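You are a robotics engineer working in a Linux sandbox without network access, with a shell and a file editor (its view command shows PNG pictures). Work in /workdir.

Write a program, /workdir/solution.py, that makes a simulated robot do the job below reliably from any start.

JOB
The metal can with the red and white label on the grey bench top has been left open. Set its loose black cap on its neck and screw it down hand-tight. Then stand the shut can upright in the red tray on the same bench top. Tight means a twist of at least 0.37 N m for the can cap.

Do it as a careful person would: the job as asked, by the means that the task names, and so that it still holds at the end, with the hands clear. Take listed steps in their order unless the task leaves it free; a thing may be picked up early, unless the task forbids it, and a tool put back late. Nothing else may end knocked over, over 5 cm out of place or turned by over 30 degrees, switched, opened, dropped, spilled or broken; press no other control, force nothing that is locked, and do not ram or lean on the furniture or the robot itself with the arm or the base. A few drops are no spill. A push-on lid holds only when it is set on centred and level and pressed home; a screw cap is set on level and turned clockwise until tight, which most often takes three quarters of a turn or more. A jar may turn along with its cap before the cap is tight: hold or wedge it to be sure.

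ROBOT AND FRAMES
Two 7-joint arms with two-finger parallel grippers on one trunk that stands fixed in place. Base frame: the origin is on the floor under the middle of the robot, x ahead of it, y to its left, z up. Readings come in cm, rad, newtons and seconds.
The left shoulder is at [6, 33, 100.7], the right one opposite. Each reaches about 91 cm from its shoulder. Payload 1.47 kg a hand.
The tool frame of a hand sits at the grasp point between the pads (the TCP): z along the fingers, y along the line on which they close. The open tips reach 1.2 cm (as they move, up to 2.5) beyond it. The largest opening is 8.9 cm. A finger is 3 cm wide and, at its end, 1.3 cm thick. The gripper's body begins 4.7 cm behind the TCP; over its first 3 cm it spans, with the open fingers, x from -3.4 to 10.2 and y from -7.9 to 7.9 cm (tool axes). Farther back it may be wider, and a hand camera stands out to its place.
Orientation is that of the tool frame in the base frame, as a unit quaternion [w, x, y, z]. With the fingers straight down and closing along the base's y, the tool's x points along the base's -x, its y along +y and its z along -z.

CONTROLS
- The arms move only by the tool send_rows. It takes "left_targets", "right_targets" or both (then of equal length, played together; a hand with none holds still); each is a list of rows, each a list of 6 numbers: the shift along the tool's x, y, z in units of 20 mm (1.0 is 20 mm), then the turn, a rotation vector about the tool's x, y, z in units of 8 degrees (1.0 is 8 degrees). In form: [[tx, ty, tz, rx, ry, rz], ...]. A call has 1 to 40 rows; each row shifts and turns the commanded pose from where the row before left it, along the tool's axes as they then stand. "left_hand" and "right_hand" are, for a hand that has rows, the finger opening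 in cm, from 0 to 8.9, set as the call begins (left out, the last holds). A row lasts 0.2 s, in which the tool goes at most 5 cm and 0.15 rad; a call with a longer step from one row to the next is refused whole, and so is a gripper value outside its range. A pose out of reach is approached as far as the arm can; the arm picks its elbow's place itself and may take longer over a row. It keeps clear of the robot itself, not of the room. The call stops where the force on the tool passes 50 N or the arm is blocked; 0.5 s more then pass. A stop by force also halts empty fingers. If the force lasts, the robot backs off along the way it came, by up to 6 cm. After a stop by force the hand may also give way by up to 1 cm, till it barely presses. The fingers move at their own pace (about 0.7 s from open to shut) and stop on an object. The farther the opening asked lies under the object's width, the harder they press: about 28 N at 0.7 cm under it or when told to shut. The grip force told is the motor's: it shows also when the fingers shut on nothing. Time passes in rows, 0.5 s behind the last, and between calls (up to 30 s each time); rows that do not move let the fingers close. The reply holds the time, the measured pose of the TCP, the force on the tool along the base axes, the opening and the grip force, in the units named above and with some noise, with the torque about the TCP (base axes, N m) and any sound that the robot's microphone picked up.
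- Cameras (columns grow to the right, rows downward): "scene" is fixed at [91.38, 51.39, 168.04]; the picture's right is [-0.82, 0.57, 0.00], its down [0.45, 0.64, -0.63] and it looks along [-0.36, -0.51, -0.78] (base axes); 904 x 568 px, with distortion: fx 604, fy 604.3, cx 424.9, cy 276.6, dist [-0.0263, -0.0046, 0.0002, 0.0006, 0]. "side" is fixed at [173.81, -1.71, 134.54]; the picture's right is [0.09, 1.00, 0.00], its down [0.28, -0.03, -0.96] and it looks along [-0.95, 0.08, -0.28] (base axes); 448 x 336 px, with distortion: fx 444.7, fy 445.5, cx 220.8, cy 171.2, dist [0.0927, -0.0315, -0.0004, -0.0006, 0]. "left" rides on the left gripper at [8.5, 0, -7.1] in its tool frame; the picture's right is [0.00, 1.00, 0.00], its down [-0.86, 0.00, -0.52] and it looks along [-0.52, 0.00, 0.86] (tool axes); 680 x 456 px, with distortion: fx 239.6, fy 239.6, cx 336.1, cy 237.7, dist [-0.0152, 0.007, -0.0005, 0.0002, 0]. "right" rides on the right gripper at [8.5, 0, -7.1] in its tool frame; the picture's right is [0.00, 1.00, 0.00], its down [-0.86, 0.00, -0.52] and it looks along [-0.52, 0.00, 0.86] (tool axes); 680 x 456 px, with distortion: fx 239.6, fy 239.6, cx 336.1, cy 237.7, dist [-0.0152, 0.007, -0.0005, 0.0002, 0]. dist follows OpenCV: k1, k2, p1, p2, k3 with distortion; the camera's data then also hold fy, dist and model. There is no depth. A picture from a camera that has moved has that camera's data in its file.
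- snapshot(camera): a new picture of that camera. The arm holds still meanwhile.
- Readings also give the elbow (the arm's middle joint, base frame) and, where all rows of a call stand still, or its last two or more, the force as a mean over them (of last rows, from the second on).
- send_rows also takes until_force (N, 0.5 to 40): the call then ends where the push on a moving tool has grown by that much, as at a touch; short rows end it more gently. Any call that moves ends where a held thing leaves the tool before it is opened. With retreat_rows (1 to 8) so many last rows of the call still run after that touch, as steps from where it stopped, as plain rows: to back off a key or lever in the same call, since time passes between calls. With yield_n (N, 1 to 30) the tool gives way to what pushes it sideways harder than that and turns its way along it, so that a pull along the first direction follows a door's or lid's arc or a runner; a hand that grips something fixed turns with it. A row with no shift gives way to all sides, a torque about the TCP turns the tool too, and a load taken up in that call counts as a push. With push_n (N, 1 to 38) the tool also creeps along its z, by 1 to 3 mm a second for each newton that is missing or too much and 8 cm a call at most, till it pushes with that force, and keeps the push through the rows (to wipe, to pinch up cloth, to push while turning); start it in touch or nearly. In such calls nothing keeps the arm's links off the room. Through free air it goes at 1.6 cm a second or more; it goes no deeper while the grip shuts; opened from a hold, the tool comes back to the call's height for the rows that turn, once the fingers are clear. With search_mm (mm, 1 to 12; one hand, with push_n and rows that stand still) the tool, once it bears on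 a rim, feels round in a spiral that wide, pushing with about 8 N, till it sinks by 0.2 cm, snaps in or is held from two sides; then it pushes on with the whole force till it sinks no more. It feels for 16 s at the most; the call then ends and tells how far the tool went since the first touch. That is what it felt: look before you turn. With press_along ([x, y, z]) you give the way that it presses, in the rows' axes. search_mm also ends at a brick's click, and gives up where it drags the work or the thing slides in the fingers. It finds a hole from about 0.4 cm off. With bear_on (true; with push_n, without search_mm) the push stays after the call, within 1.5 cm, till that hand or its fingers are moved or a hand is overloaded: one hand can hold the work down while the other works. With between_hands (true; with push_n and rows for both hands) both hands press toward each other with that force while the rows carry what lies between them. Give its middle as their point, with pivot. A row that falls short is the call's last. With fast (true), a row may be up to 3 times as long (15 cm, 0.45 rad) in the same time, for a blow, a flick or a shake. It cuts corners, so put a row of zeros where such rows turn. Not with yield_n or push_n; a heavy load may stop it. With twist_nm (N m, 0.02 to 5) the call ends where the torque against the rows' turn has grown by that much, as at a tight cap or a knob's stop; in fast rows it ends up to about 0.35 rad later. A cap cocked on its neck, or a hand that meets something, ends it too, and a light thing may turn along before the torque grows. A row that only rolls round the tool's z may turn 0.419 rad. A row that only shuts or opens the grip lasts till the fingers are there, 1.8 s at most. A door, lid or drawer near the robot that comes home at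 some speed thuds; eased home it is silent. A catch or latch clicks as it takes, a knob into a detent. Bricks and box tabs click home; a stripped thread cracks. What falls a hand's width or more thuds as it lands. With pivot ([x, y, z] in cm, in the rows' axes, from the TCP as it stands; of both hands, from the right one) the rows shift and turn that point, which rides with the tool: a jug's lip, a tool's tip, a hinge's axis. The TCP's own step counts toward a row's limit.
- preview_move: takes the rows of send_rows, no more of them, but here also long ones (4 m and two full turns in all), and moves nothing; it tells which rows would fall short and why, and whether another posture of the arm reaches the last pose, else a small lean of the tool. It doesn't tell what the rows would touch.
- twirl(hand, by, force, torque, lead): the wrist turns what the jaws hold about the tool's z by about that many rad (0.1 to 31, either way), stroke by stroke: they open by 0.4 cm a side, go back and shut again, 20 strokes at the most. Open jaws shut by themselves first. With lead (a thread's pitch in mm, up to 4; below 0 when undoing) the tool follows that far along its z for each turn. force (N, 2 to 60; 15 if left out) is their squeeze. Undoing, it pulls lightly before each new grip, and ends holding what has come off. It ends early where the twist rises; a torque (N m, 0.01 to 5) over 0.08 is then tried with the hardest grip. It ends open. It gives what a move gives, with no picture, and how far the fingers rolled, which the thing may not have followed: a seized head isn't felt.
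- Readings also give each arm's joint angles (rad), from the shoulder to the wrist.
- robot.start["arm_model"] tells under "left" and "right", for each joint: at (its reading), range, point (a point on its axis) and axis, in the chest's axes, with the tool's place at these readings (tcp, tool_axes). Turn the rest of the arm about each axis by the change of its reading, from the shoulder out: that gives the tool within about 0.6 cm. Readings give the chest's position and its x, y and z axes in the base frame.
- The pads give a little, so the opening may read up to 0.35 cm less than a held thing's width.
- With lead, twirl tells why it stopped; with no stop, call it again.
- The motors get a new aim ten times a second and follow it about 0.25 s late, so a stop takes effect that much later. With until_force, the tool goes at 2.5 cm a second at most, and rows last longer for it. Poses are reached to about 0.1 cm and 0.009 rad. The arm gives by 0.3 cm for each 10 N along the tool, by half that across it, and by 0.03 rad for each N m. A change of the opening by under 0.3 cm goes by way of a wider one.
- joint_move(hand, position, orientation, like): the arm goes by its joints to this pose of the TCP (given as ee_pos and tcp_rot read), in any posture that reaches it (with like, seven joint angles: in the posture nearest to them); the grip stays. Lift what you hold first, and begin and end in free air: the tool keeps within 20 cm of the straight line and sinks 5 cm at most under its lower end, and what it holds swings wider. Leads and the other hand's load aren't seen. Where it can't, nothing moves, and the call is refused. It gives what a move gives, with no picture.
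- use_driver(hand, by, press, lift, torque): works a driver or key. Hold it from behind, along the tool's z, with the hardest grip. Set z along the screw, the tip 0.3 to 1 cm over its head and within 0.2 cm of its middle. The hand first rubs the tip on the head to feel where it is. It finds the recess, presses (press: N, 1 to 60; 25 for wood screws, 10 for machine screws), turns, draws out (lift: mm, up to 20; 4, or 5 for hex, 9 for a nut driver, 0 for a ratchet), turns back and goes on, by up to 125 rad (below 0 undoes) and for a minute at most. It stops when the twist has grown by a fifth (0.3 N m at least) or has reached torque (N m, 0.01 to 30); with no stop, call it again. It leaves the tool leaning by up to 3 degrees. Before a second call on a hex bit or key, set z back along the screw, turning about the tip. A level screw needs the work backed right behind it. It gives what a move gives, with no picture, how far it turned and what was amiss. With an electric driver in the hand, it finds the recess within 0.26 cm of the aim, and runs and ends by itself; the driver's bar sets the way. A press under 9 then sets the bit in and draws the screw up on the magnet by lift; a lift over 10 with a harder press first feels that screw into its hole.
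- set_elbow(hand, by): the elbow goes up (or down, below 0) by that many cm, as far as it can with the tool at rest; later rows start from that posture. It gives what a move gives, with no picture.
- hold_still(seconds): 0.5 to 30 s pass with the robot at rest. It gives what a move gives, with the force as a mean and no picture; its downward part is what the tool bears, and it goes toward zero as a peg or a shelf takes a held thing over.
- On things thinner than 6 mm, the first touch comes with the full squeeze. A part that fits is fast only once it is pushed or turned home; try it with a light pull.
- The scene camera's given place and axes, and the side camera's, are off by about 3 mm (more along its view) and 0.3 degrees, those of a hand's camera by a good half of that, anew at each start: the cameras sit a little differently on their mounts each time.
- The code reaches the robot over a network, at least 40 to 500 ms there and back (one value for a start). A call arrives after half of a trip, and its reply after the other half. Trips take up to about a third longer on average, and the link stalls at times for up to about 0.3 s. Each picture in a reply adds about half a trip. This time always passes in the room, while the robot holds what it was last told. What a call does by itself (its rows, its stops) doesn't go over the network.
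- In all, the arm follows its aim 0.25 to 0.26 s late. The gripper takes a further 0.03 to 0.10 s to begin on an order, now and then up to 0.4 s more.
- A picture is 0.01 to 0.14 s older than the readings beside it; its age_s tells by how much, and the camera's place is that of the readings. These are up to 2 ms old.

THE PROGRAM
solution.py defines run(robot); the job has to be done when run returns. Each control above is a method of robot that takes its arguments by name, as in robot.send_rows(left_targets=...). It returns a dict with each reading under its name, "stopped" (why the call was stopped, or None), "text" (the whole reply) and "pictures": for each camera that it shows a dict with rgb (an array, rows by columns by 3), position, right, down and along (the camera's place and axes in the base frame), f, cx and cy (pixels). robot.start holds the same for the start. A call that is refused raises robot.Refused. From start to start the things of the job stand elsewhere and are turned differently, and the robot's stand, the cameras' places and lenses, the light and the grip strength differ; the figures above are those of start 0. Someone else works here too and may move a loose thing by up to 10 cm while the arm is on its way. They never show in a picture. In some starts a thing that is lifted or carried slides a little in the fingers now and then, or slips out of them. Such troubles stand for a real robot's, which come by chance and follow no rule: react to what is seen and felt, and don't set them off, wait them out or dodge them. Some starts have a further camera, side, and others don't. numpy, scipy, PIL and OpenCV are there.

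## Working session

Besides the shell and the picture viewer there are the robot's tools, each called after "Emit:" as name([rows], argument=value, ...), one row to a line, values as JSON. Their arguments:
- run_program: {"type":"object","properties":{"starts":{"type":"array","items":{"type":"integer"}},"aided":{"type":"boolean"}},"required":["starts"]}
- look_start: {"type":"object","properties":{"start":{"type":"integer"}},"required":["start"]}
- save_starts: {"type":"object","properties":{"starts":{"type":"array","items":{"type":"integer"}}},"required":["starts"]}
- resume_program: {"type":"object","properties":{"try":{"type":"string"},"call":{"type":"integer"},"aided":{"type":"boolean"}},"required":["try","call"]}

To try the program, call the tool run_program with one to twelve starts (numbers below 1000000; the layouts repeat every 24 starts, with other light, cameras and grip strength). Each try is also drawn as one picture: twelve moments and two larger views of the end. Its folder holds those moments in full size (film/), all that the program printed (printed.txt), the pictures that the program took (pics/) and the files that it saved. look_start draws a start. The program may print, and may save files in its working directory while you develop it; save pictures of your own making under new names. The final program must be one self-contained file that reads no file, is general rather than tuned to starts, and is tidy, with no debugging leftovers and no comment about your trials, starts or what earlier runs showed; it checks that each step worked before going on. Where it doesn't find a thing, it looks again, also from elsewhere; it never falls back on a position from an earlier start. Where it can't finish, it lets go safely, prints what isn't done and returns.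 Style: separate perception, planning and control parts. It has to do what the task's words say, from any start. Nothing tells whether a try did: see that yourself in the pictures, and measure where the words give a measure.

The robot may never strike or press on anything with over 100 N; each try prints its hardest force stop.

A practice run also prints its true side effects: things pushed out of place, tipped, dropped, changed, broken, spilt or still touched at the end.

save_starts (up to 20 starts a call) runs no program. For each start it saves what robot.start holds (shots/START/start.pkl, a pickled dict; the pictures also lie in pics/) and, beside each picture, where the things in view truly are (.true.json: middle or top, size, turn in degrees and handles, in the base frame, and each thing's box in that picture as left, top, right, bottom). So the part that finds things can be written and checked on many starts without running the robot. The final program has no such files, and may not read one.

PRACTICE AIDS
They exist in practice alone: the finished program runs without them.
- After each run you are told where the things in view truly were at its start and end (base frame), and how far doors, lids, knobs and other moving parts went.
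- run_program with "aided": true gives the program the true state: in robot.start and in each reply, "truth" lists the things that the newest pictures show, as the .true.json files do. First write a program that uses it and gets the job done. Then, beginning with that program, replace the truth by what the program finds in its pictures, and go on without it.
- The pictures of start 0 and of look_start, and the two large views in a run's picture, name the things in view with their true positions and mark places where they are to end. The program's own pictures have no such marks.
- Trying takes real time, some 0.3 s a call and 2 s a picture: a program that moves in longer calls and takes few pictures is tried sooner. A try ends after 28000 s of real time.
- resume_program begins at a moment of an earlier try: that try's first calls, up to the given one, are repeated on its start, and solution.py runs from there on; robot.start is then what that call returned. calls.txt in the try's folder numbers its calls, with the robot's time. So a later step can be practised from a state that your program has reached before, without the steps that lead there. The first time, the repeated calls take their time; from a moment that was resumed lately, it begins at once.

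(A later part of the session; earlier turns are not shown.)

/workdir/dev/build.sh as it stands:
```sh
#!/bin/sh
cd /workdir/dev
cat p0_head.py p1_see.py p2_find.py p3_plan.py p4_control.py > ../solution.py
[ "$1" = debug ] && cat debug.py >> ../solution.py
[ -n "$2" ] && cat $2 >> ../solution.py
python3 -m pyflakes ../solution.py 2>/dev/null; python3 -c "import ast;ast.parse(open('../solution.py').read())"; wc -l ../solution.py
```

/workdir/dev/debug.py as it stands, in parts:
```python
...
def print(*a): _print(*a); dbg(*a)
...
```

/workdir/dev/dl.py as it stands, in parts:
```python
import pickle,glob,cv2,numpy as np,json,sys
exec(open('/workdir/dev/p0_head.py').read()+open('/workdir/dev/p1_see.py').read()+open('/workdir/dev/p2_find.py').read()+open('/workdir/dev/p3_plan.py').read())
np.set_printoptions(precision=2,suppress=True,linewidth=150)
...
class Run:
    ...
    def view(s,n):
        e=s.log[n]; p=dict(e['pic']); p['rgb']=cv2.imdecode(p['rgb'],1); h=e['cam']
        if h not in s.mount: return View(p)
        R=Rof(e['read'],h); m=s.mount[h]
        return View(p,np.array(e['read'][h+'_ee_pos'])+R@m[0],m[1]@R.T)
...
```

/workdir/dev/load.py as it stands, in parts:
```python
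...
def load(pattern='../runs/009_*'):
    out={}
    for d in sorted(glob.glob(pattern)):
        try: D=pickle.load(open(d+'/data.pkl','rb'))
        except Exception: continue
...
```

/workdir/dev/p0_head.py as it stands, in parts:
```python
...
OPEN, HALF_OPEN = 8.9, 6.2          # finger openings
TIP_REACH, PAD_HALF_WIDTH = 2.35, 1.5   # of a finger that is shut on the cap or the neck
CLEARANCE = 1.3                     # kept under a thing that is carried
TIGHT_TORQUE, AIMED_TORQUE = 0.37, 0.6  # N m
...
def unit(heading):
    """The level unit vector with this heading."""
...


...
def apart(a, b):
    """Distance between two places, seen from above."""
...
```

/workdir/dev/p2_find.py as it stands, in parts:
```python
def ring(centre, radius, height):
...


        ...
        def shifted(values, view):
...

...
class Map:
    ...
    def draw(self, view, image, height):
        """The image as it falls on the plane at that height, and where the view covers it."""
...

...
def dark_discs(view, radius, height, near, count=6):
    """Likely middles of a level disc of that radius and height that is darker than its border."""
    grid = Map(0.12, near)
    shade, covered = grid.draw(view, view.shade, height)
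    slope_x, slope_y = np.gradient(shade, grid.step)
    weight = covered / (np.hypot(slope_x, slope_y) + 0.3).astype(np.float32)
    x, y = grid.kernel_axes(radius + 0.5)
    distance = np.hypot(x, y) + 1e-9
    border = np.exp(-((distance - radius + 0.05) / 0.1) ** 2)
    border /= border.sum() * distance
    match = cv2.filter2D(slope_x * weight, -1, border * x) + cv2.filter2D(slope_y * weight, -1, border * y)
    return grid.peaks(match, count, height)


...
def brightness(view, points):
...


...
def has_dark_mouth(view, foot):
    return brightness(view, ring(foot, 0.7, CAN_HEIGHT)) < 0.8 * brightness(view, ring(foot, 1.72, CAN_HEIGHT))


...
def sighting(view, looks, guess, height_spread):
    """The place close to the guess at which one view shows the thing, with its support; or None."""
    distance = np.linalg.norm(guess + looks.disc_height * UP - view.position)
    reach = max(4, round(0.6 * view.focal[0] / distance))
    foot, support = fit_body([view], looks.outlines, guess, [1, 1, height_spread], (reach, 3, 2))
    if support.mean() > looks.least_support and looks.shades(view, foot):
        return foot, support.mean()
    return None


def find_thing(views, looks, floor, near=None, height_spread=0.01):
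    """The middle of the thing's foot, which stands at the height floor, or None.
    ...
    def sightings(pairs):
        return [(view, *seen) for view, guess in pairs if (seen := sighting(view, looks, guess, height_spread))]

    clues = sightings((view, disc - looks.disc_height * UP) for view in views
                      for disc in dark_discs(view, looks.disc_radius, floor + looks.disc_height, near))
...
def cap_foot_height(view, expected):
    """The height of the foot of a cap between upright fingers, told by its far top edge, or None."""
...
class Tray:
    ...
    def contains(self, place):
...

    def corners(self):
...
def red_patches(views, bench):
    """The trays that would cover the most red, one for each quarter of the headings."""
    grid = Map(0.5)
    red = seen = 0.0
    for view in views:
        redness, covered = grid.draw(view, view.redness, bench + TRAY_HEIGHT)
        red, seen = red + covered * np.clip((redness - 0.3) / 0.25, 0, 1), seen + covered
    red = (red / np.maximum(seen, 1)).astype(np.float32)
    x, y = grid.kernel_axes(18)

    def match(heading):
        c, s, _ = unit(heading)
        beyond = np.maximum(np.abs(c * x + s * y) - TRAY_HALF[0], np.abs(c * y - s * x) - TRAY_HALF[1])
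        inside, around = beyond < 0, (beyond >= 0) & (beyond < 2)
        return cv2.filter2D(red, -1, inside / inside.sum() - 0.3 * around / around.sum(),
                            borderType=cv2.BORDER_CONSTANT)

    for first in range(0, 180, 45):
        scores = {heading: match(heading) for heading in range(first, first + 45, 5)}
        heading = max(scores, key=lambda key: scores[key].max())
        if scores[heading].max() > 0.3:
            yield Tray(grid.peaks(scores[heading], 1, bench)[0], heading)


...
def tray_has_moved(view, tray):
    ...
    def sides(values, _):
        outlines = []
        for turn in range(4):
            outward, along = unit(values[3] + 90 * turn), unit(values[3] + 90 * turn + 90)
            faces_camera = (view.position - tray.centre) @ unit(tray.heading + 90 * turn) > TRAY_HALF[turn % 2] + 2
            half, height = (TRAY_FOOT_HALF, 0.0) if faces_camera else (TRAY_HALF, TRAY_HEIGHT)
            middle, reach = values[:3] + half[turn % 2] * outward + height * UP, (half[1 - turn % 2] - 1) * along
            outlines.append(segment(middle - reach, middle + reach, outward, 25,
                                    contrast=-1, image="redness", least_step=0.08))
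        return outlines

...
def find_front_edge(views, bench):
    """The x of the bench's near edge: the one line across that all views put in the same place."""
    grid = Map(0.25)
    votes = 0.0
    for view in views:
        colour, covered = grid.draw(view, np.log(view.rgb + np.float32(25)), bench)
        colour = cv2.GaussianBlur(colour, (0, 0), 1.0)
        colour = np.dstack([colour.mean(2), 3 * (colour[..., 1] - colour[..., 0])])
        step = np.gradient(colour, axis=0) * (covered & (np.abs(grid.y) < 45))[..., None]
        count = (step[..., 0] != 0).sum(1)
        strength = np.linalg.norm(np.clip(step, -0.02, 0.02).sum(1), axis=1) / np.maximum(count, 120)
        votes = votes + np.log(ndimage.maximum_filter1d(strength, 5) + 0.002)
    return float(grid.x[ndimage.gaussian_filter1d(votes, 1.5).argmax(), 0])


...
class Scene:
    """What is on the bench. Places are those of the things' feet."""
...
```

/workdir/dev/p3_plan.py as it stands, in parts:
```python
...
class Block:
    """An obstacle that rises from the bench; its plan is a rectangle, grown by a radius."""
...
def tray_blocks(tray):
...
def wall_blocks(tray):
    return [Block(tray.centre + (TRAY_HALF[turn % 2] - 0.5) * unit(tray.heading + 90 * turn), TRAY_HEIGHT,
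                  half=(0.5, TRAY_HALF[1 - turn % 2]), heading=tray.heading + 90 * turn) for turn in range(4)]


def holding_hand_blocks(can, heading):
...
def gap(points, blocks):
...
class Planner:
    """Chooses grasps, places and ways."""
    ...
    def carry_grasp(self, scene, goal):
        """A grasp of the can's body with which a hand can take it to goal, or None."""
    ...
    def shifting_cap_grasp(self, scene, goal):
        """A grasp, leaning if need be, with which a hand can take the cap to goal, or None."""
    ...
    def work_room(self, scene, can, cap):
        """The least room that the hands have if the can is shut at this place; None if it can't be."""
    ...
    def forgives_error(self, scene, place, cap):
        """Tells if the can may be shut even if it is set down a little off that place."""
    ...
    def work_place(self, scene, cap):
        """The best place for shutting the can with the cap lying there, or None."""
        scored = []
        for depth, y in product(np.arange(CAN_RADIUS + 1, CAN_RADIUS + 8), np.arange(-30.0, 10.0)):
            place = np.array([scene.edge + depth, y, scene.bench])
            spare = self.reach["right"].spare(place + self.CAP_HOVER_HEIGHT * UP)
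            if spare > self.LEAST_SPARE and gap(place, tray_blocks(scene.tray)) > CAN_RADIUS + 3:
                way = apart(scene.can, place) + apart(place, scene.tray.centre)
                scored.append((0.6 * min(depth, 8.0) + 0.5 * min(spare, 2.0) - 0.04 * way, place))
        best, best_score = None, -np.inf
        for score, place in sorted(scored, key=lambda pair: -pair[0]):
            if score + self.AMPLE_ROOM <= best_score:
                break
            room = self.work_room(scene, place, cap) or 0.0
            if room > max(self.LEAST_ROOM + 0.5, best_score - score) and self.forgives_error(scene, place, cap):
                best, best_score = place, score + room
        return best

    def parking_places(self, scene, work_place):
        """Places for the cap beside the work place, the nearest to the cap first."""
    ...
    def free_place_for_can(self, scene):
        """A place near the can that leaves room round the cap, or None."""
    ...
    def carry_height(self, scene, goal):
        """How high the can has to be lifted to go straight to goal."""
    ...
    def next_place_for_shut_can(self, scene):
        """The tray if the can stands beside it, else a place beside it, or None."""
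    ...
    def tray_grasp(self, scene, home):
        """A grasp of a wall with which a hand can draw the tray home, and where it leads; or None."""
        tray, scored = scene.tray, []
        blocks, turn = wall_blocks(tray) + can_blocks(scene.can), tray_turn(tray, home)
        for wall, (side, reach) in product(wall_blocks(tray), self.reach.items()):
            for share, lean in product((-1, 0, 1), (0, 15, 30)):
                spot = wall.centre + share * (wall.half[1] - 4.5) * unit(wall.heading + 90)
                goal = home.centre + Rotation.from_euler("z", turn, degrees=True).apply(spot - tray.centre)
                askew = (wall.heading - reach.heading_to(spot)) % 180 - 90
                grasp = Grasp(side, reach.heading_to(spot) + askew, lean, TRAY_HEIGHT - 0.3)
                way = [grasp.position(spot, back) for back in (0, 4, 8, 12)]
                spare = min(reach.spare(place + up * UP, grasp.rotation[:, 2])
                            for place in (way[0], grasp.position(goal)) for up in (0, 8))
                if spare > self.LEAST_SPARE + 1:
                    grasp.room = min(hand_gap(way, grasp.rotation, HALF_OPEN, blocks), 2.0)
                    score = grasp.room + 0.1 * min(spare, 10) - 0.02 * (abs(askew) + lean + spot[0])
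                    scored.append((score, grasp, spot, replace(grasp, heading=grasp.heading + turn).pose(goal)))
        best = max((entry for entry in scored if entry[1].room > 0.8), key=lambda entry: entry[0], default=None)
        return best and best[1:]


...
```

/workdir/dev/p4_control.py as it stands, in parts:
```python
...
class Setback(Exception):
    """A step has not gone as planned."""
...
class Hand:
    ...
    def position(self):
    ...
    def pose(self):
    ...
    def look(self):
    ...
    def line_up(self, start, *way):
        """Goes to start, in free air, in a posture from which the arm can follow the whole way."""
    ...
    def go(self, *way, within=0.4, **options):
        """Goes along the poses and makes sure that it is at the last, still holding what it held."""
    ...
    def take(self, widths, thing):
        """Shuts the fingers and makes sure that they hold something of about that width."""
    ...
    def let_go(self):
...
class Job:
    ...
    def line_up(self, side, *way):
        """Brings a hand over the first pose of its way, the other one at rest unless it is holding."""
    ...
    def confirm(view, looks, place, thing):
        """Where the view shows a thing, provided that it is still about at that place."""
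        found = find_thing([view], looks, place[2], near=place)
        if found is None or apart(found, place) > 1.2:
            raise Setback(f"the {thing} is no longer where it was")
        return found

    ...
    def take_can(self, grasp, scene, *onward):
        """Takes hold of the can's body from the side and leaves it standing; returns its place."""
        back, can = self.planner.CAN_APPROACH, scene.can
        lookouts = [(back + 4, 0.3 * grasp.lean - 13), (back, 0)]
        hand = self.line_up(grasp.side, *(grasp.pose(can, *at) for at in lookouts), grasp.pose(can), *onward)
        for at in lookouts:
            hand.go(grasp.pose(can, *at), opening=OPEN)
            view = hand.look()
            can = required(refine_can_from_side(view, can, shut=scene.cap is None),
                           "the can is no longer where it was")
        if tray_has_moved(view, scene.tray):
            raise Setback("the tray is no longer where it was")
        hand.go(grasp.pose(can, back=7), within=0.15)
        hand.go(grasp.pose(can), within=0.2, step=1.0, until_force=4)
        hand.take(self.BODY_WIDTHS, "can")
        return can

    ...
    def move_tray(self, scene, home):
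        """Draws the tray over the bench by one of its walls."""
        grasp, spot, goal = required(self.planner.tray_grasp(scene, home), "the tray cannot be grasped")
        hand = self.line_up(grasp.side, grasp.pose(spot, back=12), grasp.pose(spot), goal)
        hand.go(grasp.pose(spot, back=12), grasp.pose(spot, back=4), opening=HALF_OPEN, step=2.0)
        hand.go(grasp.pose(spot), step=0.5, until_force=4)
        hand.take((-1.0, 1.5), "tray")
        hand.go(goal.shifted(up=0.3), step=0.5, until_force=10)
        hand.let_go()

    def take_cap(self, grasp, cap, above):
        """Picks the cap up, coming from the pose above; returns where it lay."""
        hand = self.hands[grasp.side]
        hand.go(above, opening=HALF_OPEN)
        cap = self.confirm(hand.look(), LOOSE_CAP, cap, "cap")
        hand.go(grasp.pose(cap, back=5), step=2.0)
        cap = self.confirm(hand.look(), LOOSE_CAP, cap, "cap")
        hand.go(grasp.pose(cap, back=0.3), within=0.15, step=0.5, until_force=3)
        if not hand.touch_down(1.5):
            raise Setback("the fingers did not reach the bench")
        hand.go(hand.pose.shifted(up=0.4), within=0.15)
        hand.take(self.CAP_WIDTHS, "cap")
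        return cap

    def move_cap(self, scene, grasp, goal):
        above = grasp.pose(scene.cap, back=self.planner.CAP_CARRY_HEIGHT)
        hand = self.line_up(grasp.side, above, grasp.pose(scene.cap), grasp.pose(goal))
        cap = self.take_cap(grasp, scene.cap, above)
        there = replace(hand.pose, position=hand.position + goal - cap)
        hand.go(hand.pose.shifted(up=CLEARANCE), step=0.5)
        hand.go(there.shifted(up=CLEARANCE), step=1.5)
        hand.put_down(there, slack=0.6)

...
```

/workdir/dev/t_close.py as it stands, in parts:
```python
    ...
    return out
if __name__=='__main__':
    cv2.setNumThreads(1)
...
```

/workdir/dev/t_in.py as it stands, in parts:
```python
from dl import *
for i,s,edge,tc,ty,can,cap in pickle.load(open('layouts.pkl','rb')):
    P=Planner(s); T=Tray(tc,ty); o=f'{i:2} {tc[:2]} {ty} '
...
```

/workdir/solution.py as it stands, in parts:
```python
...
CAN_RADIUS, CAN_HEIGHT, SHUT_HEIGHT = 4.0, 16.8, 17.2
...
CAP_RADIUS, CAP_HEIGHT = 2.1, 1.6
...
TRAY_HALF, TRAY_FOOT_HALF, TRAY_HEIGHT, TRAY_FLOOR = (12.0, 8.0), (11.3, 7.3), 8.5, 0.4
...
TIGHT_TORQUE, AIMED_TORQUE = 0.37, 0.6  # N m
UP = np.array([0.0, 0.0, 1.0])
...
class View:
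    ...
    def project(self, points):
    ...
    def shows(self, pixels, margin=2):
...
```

```bash
cd /workdir/dev; python3 - <<'E'
s=open('p0_head.py').read()
s=s.replace('''TIP_REACH, PAD_HALF_WIDTH = 2.35, 1.5   # of a finger that is shut on the cap or the neck
''','''TIP_REACH, HALF_OPEN_TIP_REACH = 2.35, 2.07   # beyond the TCP: shut on the cap, and half open
PAD_HALF_WIDTH = 1.5
''')
open('p0_head.py','w').write(s)
s=open('p4_control.py').read()
s=s.replace("found = find_thing([view], looks, place[2], near=place)","found = find_thing([view], looks, place[2], near=place, height_spread=0.1)")
s=s.replace('''        hand.go(hand.pose.shifted(up=0.4), within=0.15)
        hand.take(self.CAP_WIDTHS, "cap")
        return cap
''','''        felt_bench = hand.position[2] - HALF_OPEN_TIP_REACH
        hand.go(hand.pose.shifted(up=0.4), within=0.15)
        hand.take(self.CAP_WIDTHS, "cap")
        if grasp.lean == 0:
            self.bench = felt_bench
        return cap
''')
s=s.replace('''            cap = self.take_cap(grasp, scene.cap, above)
            overhang = cap''','''            cap = self.take_cap(grasp, scene.cap, above)
            can[2] = cap[2] = self.bench
            overhang = cap''')
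s=s.replace('''"""Picks the cap up, coming from the pose above; returns where it lay."""''','''"""Picks the cap up, coming from the pose above, and feels the bench; returns where it lay."""''')
open('p4_control.py','w').write(s)
E
cat > t_rand.py <<'E'
from dl import *
from multiprocessing import Pool
import collections
L=pickle.load(open('layouts.pkl','rb')); P=Planner(L[0][1])
def sample(rng):
    while 1:
        edge=rng.choice([55,60,60,65]); cap=np.array([edge+12+rng.normal(0,.3),rng.choice([-15,-20,-25])+rng.normal(0,.3),80])
        can=np.array([rng.uniform(edge+5,min(edge+29,90)),rng.uniform(-15,10),80]); T=Tray(np.array([edge+rng.uniform(10,18),rng.uniform(5,48),80]),rng.uniform(0,180))
        if T.corners()[:,0].min()>edge-2 and gap(can,tray_blocks(T))>6.5 and apart(can,cap)>9.5 and gap(cap,tray_blocks(T))>12: return Scene(80,edge,T,can,cap)
def work(seed):
    rng=np.random.default_rng(seed); sc=sample(rng); sc0=replace(sc); steps=[]
    err=lambda:rng.uniform(0,.35)*unit(rng.uniform(0,360))
    def mv(goal):
        if goal is None: steps.append('NOPLACE'); return False
        g=P.carry_grasp(sc,goal)
        if g is None: steps.append('NOGRASP'); return False
        steps.append('can'+('^' if P.carry_height(sc,goal)>8 else '')); sc.can=goal+err(); return True
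    tight=False
    for k in range(12):
        if not tight:
            if P.work_room(sc,sc.can,sc.cap): tight=True; sc.cap=None; steps.append('shut'); continue
            place=P.work_place(sc,sc.cap)
            if place is None:
                place=P.work_place(sc,None)
                if place is None: steps.append('NOWORK'); break
                pk=next((p for p in P.parking_places(sc,place) if P.shifting_cap_grasp(sc,p)),None)
                if pk is not None: sc.cap=pk+err(); steps.append('cap'); continue
                place=P.free_place_for_can(sc); steps.append('free')
            if not mv(place): break
        elif not sc.tray.contains(sc.can):
            if not mv(P.next_place_for_shut_can(sc)): break
        else: steps.append('OK'); break
    return seed,sc0,' '.join(steps)
if __name__=='__main__':
    C=collections.Counter()
    with Pool(2) as p:
        for seed,sc,s in p.imap(work,range(int(sys.argv[1]),int(sys.argv[2]))):
            C[s]+=1
            if not s.endswith('OK') or len(s.split())>6: print(seed,sc,s,flush=True)
    for s,n in C.most_common(): print(n,s)
E
export OMP_NUM_THREADS=1 OPENBLAS_NUM_THREADS=1; time python3 t_rand.py 0 130
```

```text
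94 can shut can can^ OK
26 cap can shut can can^ OK
6 shut can can^ OK
4 can shut can^ OK
real	4m20.241s
user	8m29.914s
sys	0m0.323s
```

```bash
cd /workdir/runs; for d in $(grep -l "left the tool" */log.txt); do n=$(grep -n "r send_.*left the tool" $d | grep -v "w=[5-9]" | cut -d: -f1); for k in $n; do if sed -n "1,${k}p" $d | grep "^== " | tail -1 | grep -q "take_cap\|seat"; then echo "--- $d"; sed -n "$((k-2)),$((k+60))p" $d | grep "left the tool\|TRUE can cap\|TRUE ment" | cut -c1-140 | head -7; fi; done; done; ls | wc -l; cat ../dev/exp1[0-4].py | head -80
```

```text
--- 017_start12/log.txt
  #420 [904] r send_ 10  p=[ 65.    -3.62 100.92] F=[0. 0. 0.] Tz=-0.01 w=0.01 q=0.5 stopped in row 10 (right hand): the held thing left the
        TRUE can cap [104.1, -8.3, 81.0] 176 -118.0
        TRUE can cap [104.3, -8.4, 80.8] 180 -130.0
113
def tru(spy,name):
    return [t for k,t in spy.known.items() if name in k][0]
def experiment(spy):
    job=Job(spy); hand=job.left
    for side,h in job.hands.items(): h.swing_to(job.VIEWPOINTS[0][side],job.POSTURE)
    job.right.go(Pose(np.array([50,-48,118.]),25,45))
    hand.look(); t=tru(spy,'red'); c=np.array(t['centre'][:2]+[80.]); hd=t['yaw']-90
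    for lean in (60,):
      for d in (4,6,8,9,10,11,12,13):
        p=c+(d-8)*unit(hd)
        hand.go(Pose(p+14*UP,hd,lean),within=.2)
        s=hand.move(Pose(p+4*UP,hd,lean),step=.2,until_force=2)
        print('lean',lean,'d',d,'z',round(hand.position[2]-80,2),hand.reading('wrist_force'),tru(spy,'red')['centre'],bool(s))
        hand.move(hand.pose.shifted(up=3))
    hand.move(hand.pose.shifted(up=15))
    for lean in (60,55,50):
        hand.look(); can=np.array(tru(spy,'cement')['centre'][:2]+[80.]); hd=-25
        def P(s): return Pose(can+10.2*UP-s*unit(hd),hd,lean)
        hand.go(P(8).shifted(up=10)); hand.go(P(7),within=.15)
        for s in np.arange(2.5,-2,-.4):
            hand.move(P(s),step=.5)
            t=tru(spy,'cement'); moved=np.array(t['centre'][:2])-can[:2]
            print('lean',lean,'short',round((can-hand.position)@unit(hd),2),'moved',moved.round(2),t['tilt'])
            if np.linalg.norm(moved)>.15 or t['tilt']>0: break
        hand.move(P(8),step=1); hand.move(P(8).shifted(up=12))
def experiment(spy):
    job=Job(spy); job.clear_hands()
    m=spy.start['arm_model']
    for s in ('left','right'): print(s,'range',m[s]['range'],'\n at',m[s]['at'],'\n point',m[s]['point'],'\n axis',m[s]['axis'],'\n tcp',m[s]['tcp'],m[s]['tool_axes'])
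    hand=job.right
    for hd in (38,15):
        hand.go(Pose(np.array([57,-10,108.]),hd,55))
        for y in (-3,3,9,15,21):
            hand.move(Pose(np.array([66,y,102.]),hd,55),step=2)
            print(hd,y,hand.position,hand.reading('joint angles'),hand.reading('elbow'),[l for l in hand.readings['text'].split('\n') if not l.startswith(('left_','right_','chest','t:'))])
        hand.move(Pose(np.array([57,-10,108.]),hd,55)); hand.swing_to(job.RESTS['right'],job.POSTURE)
    hand=job.left
    for hd in (-38,-15):
        hand.go(Pose(np.array([57,10,108.]),hd,55))
        for y in (3,-3,-9,-15,-21):
            hand.move(Pose(np.array([66,y,102.]),hd,55),step=2)
            print(hd,y,hand.position,hand.reading('joint angles'),hand.reading('elbow'),[l for l in hand.readings['text'].split('\n') if not l.startswith(('left_','right_','chest','t:'))])
        hand.move(Pose(np.array([57,10,108.]),hd,55)); hand.swing_to(job.RESTS['left'],job.POSTURE)
def experiment(spy):
    job=Job.__new__(Job); st=pickle.load(open('/workdir/runs/018_start5/data.pkl','rb'))['start']
    hand=Hand.__new__(Hand); hand.robot=spy; hand.readings=dict(spy.start); hand.side='right'; hand.reach=Reach(st,'right'); hand.trail=[]
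    def show(): print(hand.position,hand.reading('joint angles'),hand.reading('elbow'),[l[:400] for l in hand.readings['text'].split('\n') if not l.startswith(('left_','right_','chest','t:'))])
    show(); p=hand.pose; print(p)
    goal=replace(p,position=np.array([71.5,17.6,91.5]))
    d=(goal.position-p.position)@hand.rotation/2/11
    print(spy.r.preview_move(right_targets=[[*d,0,0,0]]*11)['text'][:600])
    for s in np.linspace(p.position,goal.position,7)[1:]:
        hand.move(replace(p,position=s),step=2); show()
def experiment(spy):
    job=Job(spy); job.clear_hands(); job.bench=80.; P=job.planner
    class Stop(Exception): pass
    real=Hand.line_up
    def fake(self,start,*way):
        out=[]
        for elbow in (0,-.9,.9):
            try: self.swing_to(start,elbow)
            except spy.Refused as e: out.append('REFUSED '+str(e)[:150]); continue
            rep=spy.preview_move(**{f'{self.side}_targets':self.rows(way,step=25)})
            ok='fall short' not in rep['text']; out.append(f"{self.reading('joint angles').round(1)} {'ok' if ok else rep['text'][:200]}")
            if ok: break
        dbg('LINE',tag,self.side,start.position.round(),round(start.heading),start.lean,*out)
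        if not hasattr(job,'k'): job.k=1; print(list(rep.keys()),rep['text'])
        self.swing_to(job.RESTS[self.side]); raise Stop
    Hand.line_up=fake
    def attempt(f,*a):
        try: f(*a)
        except Stop: pass
    for i,s,edge,tc,ty,can,cap in pickle.load(open('/workdir/dev/layouts.pkl','rb')):
        sc=Scene(80,max(edge,55),Tray(tc,ty),can,cap); w=P.work_place(sc,cap)
        if w is None:
            w=P.work_place(sc,None); pk=P.parking_places(sc,w)[0]; g=P.shifting_cap_grasp(sc,pk); tag=f'{i} park'; attempt(job.move_cap,sc,g,pk); sc.cap=cap=pk; w=P.work_place(sc,cap)
        tag=f'{i} towork'; attempt(job.move_can,sc,w); sc.can=w
        hold=P.hold_grasp(sc,w,cap); tag=f'{i} hold'; attempt(job.take_can,hold,sc)
        g=P.upright_cap_grasp(cap,tray_blocks(sc.tray)+can_blocks(w)+holding_hand_blocks(w,hold.heading)); above=Pose(P.overhead(cap),g.heading)
        tag=f'{i} cap'; attempt(job.look_down_on,w,OPEN_CAN,above,g.pose(cap),above,g.pose(w,up=CAN_HEIGHT)); sc.cap=None
```

```bash
cd /workdir/dev; python3 - <<'E'
import re,glob
o=[]
for f in sorted(glob.glob('../runs/02[2-9]*/log.txt')):
    t=open(f).read(); e=re.search(r'edge=([\d.]+)',t); c=re.search(r'TRUE can cap \[([\d.]+)',t)
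    if e and c: o.append(round(float(e[1])-(float(c[1])-12),2))
print(sorted(o))
s=open('p2_find.py').read()
s=s.replace('''    distance = np.linalg.norm(guess + looks.disc_height * UP - view.position)
    reach = max(4, round(0.6 * view.focal[0] / distance))
''','''    top = guess + looks.disc_height * UP
    if not view.shows(view.project(top)):
        return None
    reach = max(4, round(0.6 * view.focal[0] / np.linalg.norm(top - view.position)))
''')
open('p2_find.py','w').write(s)
s=open('p4_control.py').read()
s=s.replace('''        hand.let_go()
        if twist < TIGHT_TORQUE + 0.1:
            raise Setback(f"the twist rose to only {twist:.2f} N m")
''','''        shut = can + (SHUT_HEIGHT - CAP_HEIGHT) * UP
        height = cap_foot_height(hand.look(), shut) or shut[2]
        hand.let_go()
        if twist < TIGHT_TORQUE + 0.1:
            raise Setback(f"the twist rose to only {twist:.2f} N m")
        if height > shut[2] + 0.5:
            raise Setback("the cap has jammed before it was right down")
''')
open('p4_control.py','w').write(s)
E
./build.sh; awk 'length>108{print FILENAME": "FNR": "length}' ../solution.py; python3 -m pyflakes ../solution.py; python3 -m pycodestyle --max-line-length=110 ../solution.py 2>&1 | head
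```

```text
[-0.5, -0.5, -0.5, -0.5, -0.25, -0.25, -0.25, -0.25, -0.25, -0.25, -0.25, -0.25, -0.25, -0.25, -0.25, -0.25, -0.25, -0.25, 0.0, 0.0, 0.0, 0.0, 0.0, 0.0, 0.0, 0.0, 0.0, 0.0, 0.0, 0.0, 0.0, 0.0, 0.0, 0.0, 0.0, 0.0, 0.0, 0.0, 0.0, 0.0, 0.0, 0.0, 0.0, 0.0, 0.0, 0.0, 0.0, 0.0, 0.0, 0.0, 0.0, 0.0, 0.0, 0.0, 0.25, 0.25, 0.25, 0.25, 0.25]
1337 ../solution.py
../solution.py: 333: 111
../solution.py: 383: 112
../solution.py: 476: 115
../solution.py: 478: 113
../solution.py: 619: 110
../solution.py: 803: 112
../solution.py: 866: 112
../solution.py: 867: 112
../solution.py: 1196: 109
python3.13: No module named pycodestyle
python3.13: No module named pyflakes
```

```bash
cd /workdir/dev; python3 - <<'E'
import re
def sub(f,pairs):
    s=open(f).read()
    for a,b in pairs:
        assert a in s,(f,a); s=s.replace(a,b)
    open(f,'w').write(s)
sub('p2_find.py',[
('''    return brightness(view, ring(foot, 0.7, CAN_HEIGHT)) < 0.8 * brightness(view, ring(foot, 1.72, CAN_HEIGHT))
''','''    middle, rim = (brightness(view, ring(foot, radius, CAN_HEIGHT)) for radius in (0.7, 1.72))
    return middle < 0.8 * rim
'''),
('''        return [(view, *seen) for view, guess in pairs if (seen := sighting(view, looks, guess, height_spread))]
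''','''        return [(view, *seen) for view, guess in pairs
                if (seen := sighting(view, looks, guess, height_spread))]
'''),
('''            faces_camera = (view.position - tray.centre) @ unit(tray.heading + 90 * turn) > TRAY_HALF[turn % 2] + 2
            half, height = (TRAY_FOOT_HALF, 0.0) if faces_camera else (TRAY_HALF, TRAY_HEIGHT)
            middle, reach = values[:3] + half[turn % 2] * outward + height * UP, (half[1 - turn % 2] - 1) * along
''','''            camera_offset = (view.position - tray.centre) @ unit(tray.heading + 90 * turn)
            faces_camera = camera_offset > TRAY_HALF[turn % 2] + 2
            half, height = (TRAY_FOOT_HALF, 0.0) if faces_camera else (TRAY_HALF, TRAY_HEIGHT)
            middle = values[:3] + half[turn % 2] * outward + height * UP
            reach = (half[1 - turn % 2] - 1) * along
'''),
('''        redness, covered = grid.draw(view, view.redness, bench + TRAY_HEIGHT)
        red, seen = red + covered * np.clip((redness - 0.3) / 0.25, 0, 1), seen + covered
''','''        redness, shown = grid.draw(view, view.redness, bench + TRAY_HEIGHT)
        red, seen = red + shown * np.clip((redness - 0.3) / 0.25, 0, 1), seen + shown
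'''),
('''    shade, covered = grid.draw(view, view.shade, height)''','''    shade, shown = grid.draw(view, view.shade, height)'''),
('''    weight = covered / (np''','''    weight = shown / (np'''),
('''        colour, covered = grid.draw(''','''        colour, shown = grid.draw('''),
('''* (covered & (np.abs(grid.y) < 45))''','''* (shown & (np.abs(grid.y) < 45))'''),
])
sub('p3_plan.py',[
('''    return [Block(tray.centre + (TRAY_HALF[turn % 2] - 0.5) * unit(tray.heading + 90 * turn), TRAY_HEIGHT,
                  half=(0.5, TRAY_HALF[1 - turn % 2]), heading=tray.heading + 90 * turn) for turn in range(4)]
''','''    return [Block(tray.centre + (TRAY_HALF[turn % 2] - 0.5) * unit(tray.heading + 90 * turn), TRAY_HEIGHT,
                  half=(0.5, TRAY_HALF[1 - turn % 2]), heading=tray.heading + 90 * turn)
            for turn in range(4)]
'''),
('''            if room > max(self.LEAST_ROOM + 0.5, best_score - score) and self.forgives_error(scene, place, cap):
''','''            if (room > self.LEAST_ROOM + 0.5 and score + room > best_score
                    and self.forgives_error(scene, place, cap)):
'''),
('''                    scored.append((score, grasp, spot, replace(grasp, heading=grasp.heading + turn).pose(goal)))
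        best = max((entry for entry in scored if entry[1].room > 0.8), key=lambda entry: entry[0], default=None)
        return best and best[1:]
''','''                    end = replace(grasp, heading=grasp.heading + turn).pose(goal)
                    if grasp.room > 0.8:
                        scored.append((score, (grasp, spot, end)))
        return max(scored, key=lambda pair: pair[0])[1] if scored else None
'''),
])
sub('p4_control.py',[
('''        hand = self.line_up(grasp.side, *(grasp.pose(can, *at) for at in lookouts), grasp.pose(can), *onward)
''','''        way = [grasp.pose(can, *at) for at in lookouts] + [grasp.pose(can), *onward]
        hand = self.line_up(grasp.side, *way)
'''),
])
E
./build.sh; awk 'length>108{print FILENAME": "FNR": "length}' ../solution.py; cat > unused.py <<'E'
import ast,collections,re
src=open('/workdir/solution.py').read(); t=ast.parse(src)
defs=set()
for n in ast.walk(t):
    if isinstance(n,(ast.FunctionDef,ast.ClassDef)): defs.add(n.name)
    if isinstance(n,ast.Name) and isinstance(n.ctx,ast.Store): defs.add(n.id)
    if isinstance(n,ast.Attribute) and isinstance(n.ctx,ast.Store): defs.add(n.attr)
    if isinstance(n,ast.alias): defs.add(n.asname or n.name)
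    if isinstance(n,ast.arg): defs.add(n.arg)
used={n.id for n in ast.walk(t) if isinstance(n,ast.Name) and isinstance(n.ctx,ast.Load)}|{n.attr for n in ast.walk(t) if isinstance(n,ast.Attribute) and isinstance(n.ctx,ast.Load)}
print('unused',sorted(defs-used))
import builtins
print('undefined',sorted({n.id for n in ast.walk(t) if isinstance(n,ast.Name) and isinstance(n.ctx,ast.Load)}-defs-set(dir(builtins))))
for f in ast.walk(t):
    if isinstance(f,ast.FunctionDef):
        st={n.id for n in ast.walk(f) if isinstance(n,ast.Name) and isinstance(n.ctx,ast.Store)}|{a.arg for a in f.args.args}
        ld={n.id for n in ast.walk(f) if isinstance(n,ast.Name) and isinstance(n.ctx,ast.Load)}
        if st-ld-{'_'}: print(f.name,st-ld-{'_'})
E
python3 unused.py; ./build.sh debug
```

```text
1345 ../solution.py
unused ['_', '__init__', 'least_squares']
undefined ['refusal', 'setback']
free_place_for_can {'self'}
1405 ../solution.py
```

Emit:
run_program(starts=[200,201,202,203,204,205,206,207,208,209,210,211])

```text
start 200: the program ran to its end; ended at 311 s after 171 calls; force stops 0; side effects: none; picture: runs/030_start200/film.png
truly, at the start (base frame, cm): empty cement can middle [79.3, -1.1, 88.4], turned 147.0 degrees; red parts tray middle [73.3, 27.8, 84.2], turned 116.0 degrees
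truly, at the end (base frame, cm): empty cement can middle [73.3, 27.8, 88.8], turned 145.0 degrees; red parts tray middle [73.3, 27.8, 84.2], turned 116.0 degrees; can cap middle [73.3, 27.8, 96.8], turned 8.0 degrees
truly, parts that move: left out button slides from 0 (shut) to 4 (open) mm: -0 at the start, -0 to -0 on the way, -0 at the end; enabling button slides from 0 (shut) to 4 (open) mm: -0 at the start, -0 to -0 on the way, -0 at the end; mode switch turns from 0 (shut) to 60 (open) degrees: 0 at the start, 0 to 0 on the way, 0 at the end
The cap is tightened to 0.61 N m.
Setback: what the left hand held has slipped
Done: the can is shut tight and stands in the tray.

start 201: the program ran to its end; ended at 330 s after 164 calls; force stops 0; side effects: none; picture: runs/030_start201/film.png
truly, at the start (base frame, cm): empty cement can middle [82.6, -13.9, 88.4], turned 92.0 degrees; red parts tray middle [73.5, 30.3, 84.2], turned -21.0 degrees
truly, at the end (base frame, cm): empty cement can middle [73.4, 30.3, 88.8], turned 90.0 degrees; red parts tray middle [73.5, 30.3, 84.2], turned -21.0 degrees; can cap middle [73.4, 30.3, 96.8], turned 12.0 degrees
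truly, parts that move: left out button slides from 0 (shut) to 4 (open) mm: -0 at the start, -0 to -0 on the way, -0 at the end; enabling button slides from 0 (shut) to 4 (open) mm: -0 at the start, -0 to -0 on the way, -0 at the end; mode switch turns from 0 (shut) to 60 (open) degrees: 0 at the start, 0 to 0 on the way, 0 at the end
The cap is tightened to 0.63 N m.
Setback: what the left hand held has slipped
Done: the can is shut tight and stands in the tray.

start 202: the program ran to its end; ended at 404 s after 195 calls; force stops 0; side effects: none; picture: runs/030_start202/film.png
truly, at the start (base frame, cm): empty cement can middle [73.4, -10.2, 88.4], turned -84.0 degrees; red parts tray middle [70.0, 6.5, 84.2], turned 8.0 degrees; can cap middle [67.0, -20.0, 80.8], turned -90.0 degrees
truly, at the end (base frame, cm): empty cement can middle [69.8, 6.4, 88.8], turned -69.0 degrees; red parts tray middle [70.0, 6.5, 84.2], turned 8.0 degrees; can cap middle [69.8, 6.4, 96.8], turned 21.0 degrees
truly, parts that move: left out button slides from 0 (shut) to 4 (open) mm: -0 at the start, -0 to -0 on the way, -0 at the end; left in button slides from 0 (shut) to 4 (open) mm: -0 at the start, -0 to -0 on the way, -0 at the end; right out button slides from 0 (shut) to 4 (open) mm: -0 at the start, -0 to -0 on the way, -0 at the end; right in button slides from 0 (shut) to 4 (open) mm: -0 at the start, -0 to -0 on the way, -0 at the end
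The cap is tightened to 0.66 N m.
Setback: what the right hand held has slipped
Done: the can is shut tight and stands in the tray.

start 203: the program ran to its end; ended at 304 s after 145 calls; force stops 0; side effects: none; picture: runs/030_start203/film.png
truly, at the start (base frame, cm): empty cement can middle [70.3, -10.2, 88.4], turned 180.0 degrees; red parts tray middle [70.4, 23.0, 84.2], turned 70.0 degrees
truly, at the end (base frame, cm): empty cement can middle [70.2, 23.0, 88.8], turned 174.0 degrees; red parts tray middle [70.4, 23.0, 84.2], turned 70.0 degrees; can cap middle [70.2, 23.0, 96.8], turned 1.0 degrees
truly, parts that move: left out button slides from 0 (shut) to 4 (open) mm: -0 at the start, -0 to -0 on the way, -0 at the end; enabling button slides from 0 (shut) to 4 (open) mm: -0 at the start, -0 to -0 on the way, -0 at the end; mode switch turns from 0 (shut) to 60 (open) degrees: 0 at the start, 0 to 0 on the way, 0 at the end
The cap is tightened to 0.63 N m.
Done: the can is shut tight and stands in the tray.

start 204: the program ran to its end; ended at 301 s after 144 calls; force stops 0; side effects: none; picture: runs/030_start204/film.png
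truly, at the start (base frame, cm): empty cement can middle [83.6, -0.6, 88.4], turned 136.0 degrees; red parts tray middle [71.0, 47.4, 84.2], turned -54.0 degrees
truly, at the end (base frame, cm): empty cement can middle [71.2, 47.7, 88.8], turned 141.0 degrees; red parts tray middle [71.0, 47.4, 84.2], turned -54.0 degrees; can cap middle [71.2, 47.7, 96.8], turned 8.0 degrees
truly, parts that move: left out button slides from 0 (shut) to 4 (open) mm: -0 at the start, -0 to -0 on the way, -0 at the end; enabling button slides from 0 (shut) to 4 (open) mm: -0 at the start, -0 to -0 on the way, -0 at the end; mode switch turns from 0 (shut) to 60 (open) degrees: 0 at the start, 0 to 0 on the way, 0 at the end
The cap is tightened to 0.66 N m.
Done: the can is shut tight and stands in the tray.

start 205: the program ran to its end; ended at 298 s after 144 calls; force stops 0; side effects: none; picture: runs/030_start205/film.png
truly, at the start (base frame, cm): empty cement can middle [66.8, 3.0, 88.4], turned 38.0 degrees; red parts tray middle [72.8, 29.7, 84.2], turned 80.0 degrees
truly, at the end (base frame, cm): empty cement can middle [72.4, 30.1, 88.8], turned 43.0 degrees; red parts tray middle [72.8, 29.7, 84.2], turned 80.0 degrees; can cap middle [72.4, 30.1, 96.8], turned 3.0 degrees
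truly, parts that move: left out button slides from 0 (shut) to 4 (open) mm: -0 at the start, -0 to -0 on the way, -0 at the end; enabling button slides from 0 (shut) to 4 (open) mm: -0 at the start, -0 to -0 on the way, -0 at the end; mode switch turns from 0 (shut) to 60 (open) degrees: 0 at the start, 0 to 0 on the way, 0 at the end
The cap is tightened to 0.63 N m.
Done: the can is shut tight and stands in the tray.

start 206: the program ran to its end; ended at 350 s after 164 calls; force stops 0; side effects: none; picture: runs/030_start206/film.png
truly, at the start (base frame, cm): empty cement can middle [79.8, 9.1, 88.4], turned 152.0 degrees; red parts tray middle [67.0, 30.9, 84.2], turned -78.0 degrees; can cap middle [67.0, -15.0, 80.8], turned -90.0 degrees
truly, at the end (base frame, cm): empty cement can middle [69.0, 31.3, 88.8], turned 146.0 degrees; red parts tray middle [67.0, 30.9, 84.2], turned -78.0 degrees; can cap middle [69.0, 31.3, 96.8], turned 1.0 degrees
truly, parts that move: left out button slides from 0 (shut) to 4 (open) mm: -0 at the start, -0 to -0 on the way, -0 at the end; enabling button slides from 0 (shut) to 4 (open) mm: -0 at the start, -0 to -0 on the way, -0 at the end; mode switch turns from 0 (shut) to 60 (open) degrees: 0 at the start, 0 to 0 on the way, 0 at the end
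The cap is tightened to 0.62 N m.
Setback: what the left hand held has slipped
Done: the can is shut tight and stands in the tray.

start 207: the program ran to its end; ended at 299 s after 143 calls; force stops 0; side effects: none; picture: runs/030_start207/film.png
truly, at the start (base frame, cm): empty cement can middle [81.8, -9.2, 88.4], turned 41.0 degrees; red parts tray middle [71.6, 40.3, 84.2], turned 15.0 degrees
truly, at the end (base frame, cm): empty cement can middle [71.5, 40.2, 88.8], turned 42.0 degrees; red parts tray middle [71.6, 40.3, 84.2], turned 15.0 degrees; can cap middle [71.5, 40.2, 96.8], turned 11.0 degrees
truly, parts that move: left out button slides from 0 (shut) to 4 (open) mm: -0 at the start, -0 to -0 on the way, -0 at the end; enabling button slides from 0 (shut) to 4 (open) mm: -0 at the start, -0 to -0 on the way, -0 at the end; mode switch turns from 0 (shut) to 60 (open) degrees: 0 at the start, 0 to 0 on the way, 0 at the end
The cap is tightened to 0.64 N m.
Done: the can is shut tight and stands in the tray.

start 208: the program ran to its end; ended at 342 s after 175 calls; force stops 0; side effects: none; picture: runs/030_start208/film.png
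truly, at the start (base frame, cm): empty cement can middle [76.7, -3.3, 88.4], turned 129.0 degrees; red parts tray middle [74.3, 34.0, 84.2], turned 67.0 degrees
truly, at the end (base frame, cm): empty cement can middle [74.2, 33.8, 88.8], turned 134.0 degrees; red parts tray middle [74.3, 34.0, 84.2], turned 67.0 degrees; can cap middle [74.2, 33.8, 96.7], turned 5.0 degrees
truly, parts that move: left out button slides from 0 (shut) to 4 (open) mm: -0 at the start, -0 to -0 on the way, -0 at the end; enabling button slides from 0 (shut) to 4 (open) mm: -0 at the start, -0 to -0 on the way, -0 at the end; mode switch turns from 0 (shut) to 60 (open) degrees: 0 at the start, 0 to 0 on the way, 0 at the end
The cap is tightened to 0.72 N m.
Setback: what the left hand held has slipped
Done: the can is shut tight and stands in the tray.

start 209: the program ran to its end; ended at 281 s after 137 calls; force stops 0; side effects: none; picture: runs/030_start209/film.png
truly, at the start (base frame, cm): empty cement can middle [78.4, -8.7, 88.4], turned -73.0 degrees; red parts tray middle [72.4, 19.6, 84.2], turned -90.0 degrees
truly, at the end (base frame, cm): empty cement can middle [72.4, 19.7, 88.8], turned -75.0 degrees; red parts tray middle [72.4, 19.6, 84.2], turned -90.0 degrees; can cap middle [72.4, 19.7, 96.8], turned 5.0 degrees
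truly, parts that move: left out button slides from 0 (shut) to 4 (open) mm: -0 at the start, -0 to -0 on the way, -0 at the end; enabling button slides from 0 (shut) to 4 (open) mm: -0 at the start, -0 to -0 on the way, -0 at the end
The cap is tightened to 0.65 N m.
Done: the can is shut tight and stands in the tray.

start 210: the program ran to its end; ended at 278 s after 141 calls; force stops 0; side effects: none; picture: runs/030_start210/film.png
truly, at the start (base frame, cm): empty cement can middle [77.5, -6.4, 88.4], turned -7.0 degrees; red parts tray middle [70.8, 30.5, 84.2], turned 23.0 degrees
truly, at the end (base frame, cm): empty cement can middle [70.7, 30.7, 88.8], turned -7.0 degrees; red parts tray middle [70.8, 30.5, 84.2], turned 23.0 degrees; can cap middle [70.7, 30.7, 96.8], turned 6.0 degrees
truly, parts that move: left out button slides from 0 (shut) to 4 (open) mm: -0 at the start, -0 to -0 on the way, -0 at the end; enabling button slides from 0 (shut) to 4 (open) mm: -0 at the start, -0 to -0 on the way, -0 at the end; mode switch turns from 0 (shut) to 60 (open) degrees: 0 at the start, 0 to 0 on the way, 0 at the end
The cap is tightened to 0.66 N m.
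Done: the can is shut tight and stands in the tray.

start 211: the program ran to its end; ended at 358 s after 145 calls; force stops 0; side effects: none; picture: runs/030_start211/film.png
truly, at the start (base frame, cm): empty cement can middle [73.2, -9.8, 88.4], turned -109.0 degrees; red parts tray middle [74.0, 10.7, 84.2], turned -151.0 degrees
truly, at the end (base frame, cm): empty cement can middle [74.1, 10.9, 88.8], turned -110.0 degrees; red parts tray middle [74.0, 10.7, 84.2], turned -151.0 degrees; can cap middle [74.1, 10.9, 96.8], turned 2.0 degrees
truly, parts that move: left out button slides from 0 (shut) to 4 (open) mm: -0 at the start, -0 to -0 on the way, -0 at the end
The cap is tightened to 0.70 N m.
Done: the can is shut tight and stands in the tray.
```

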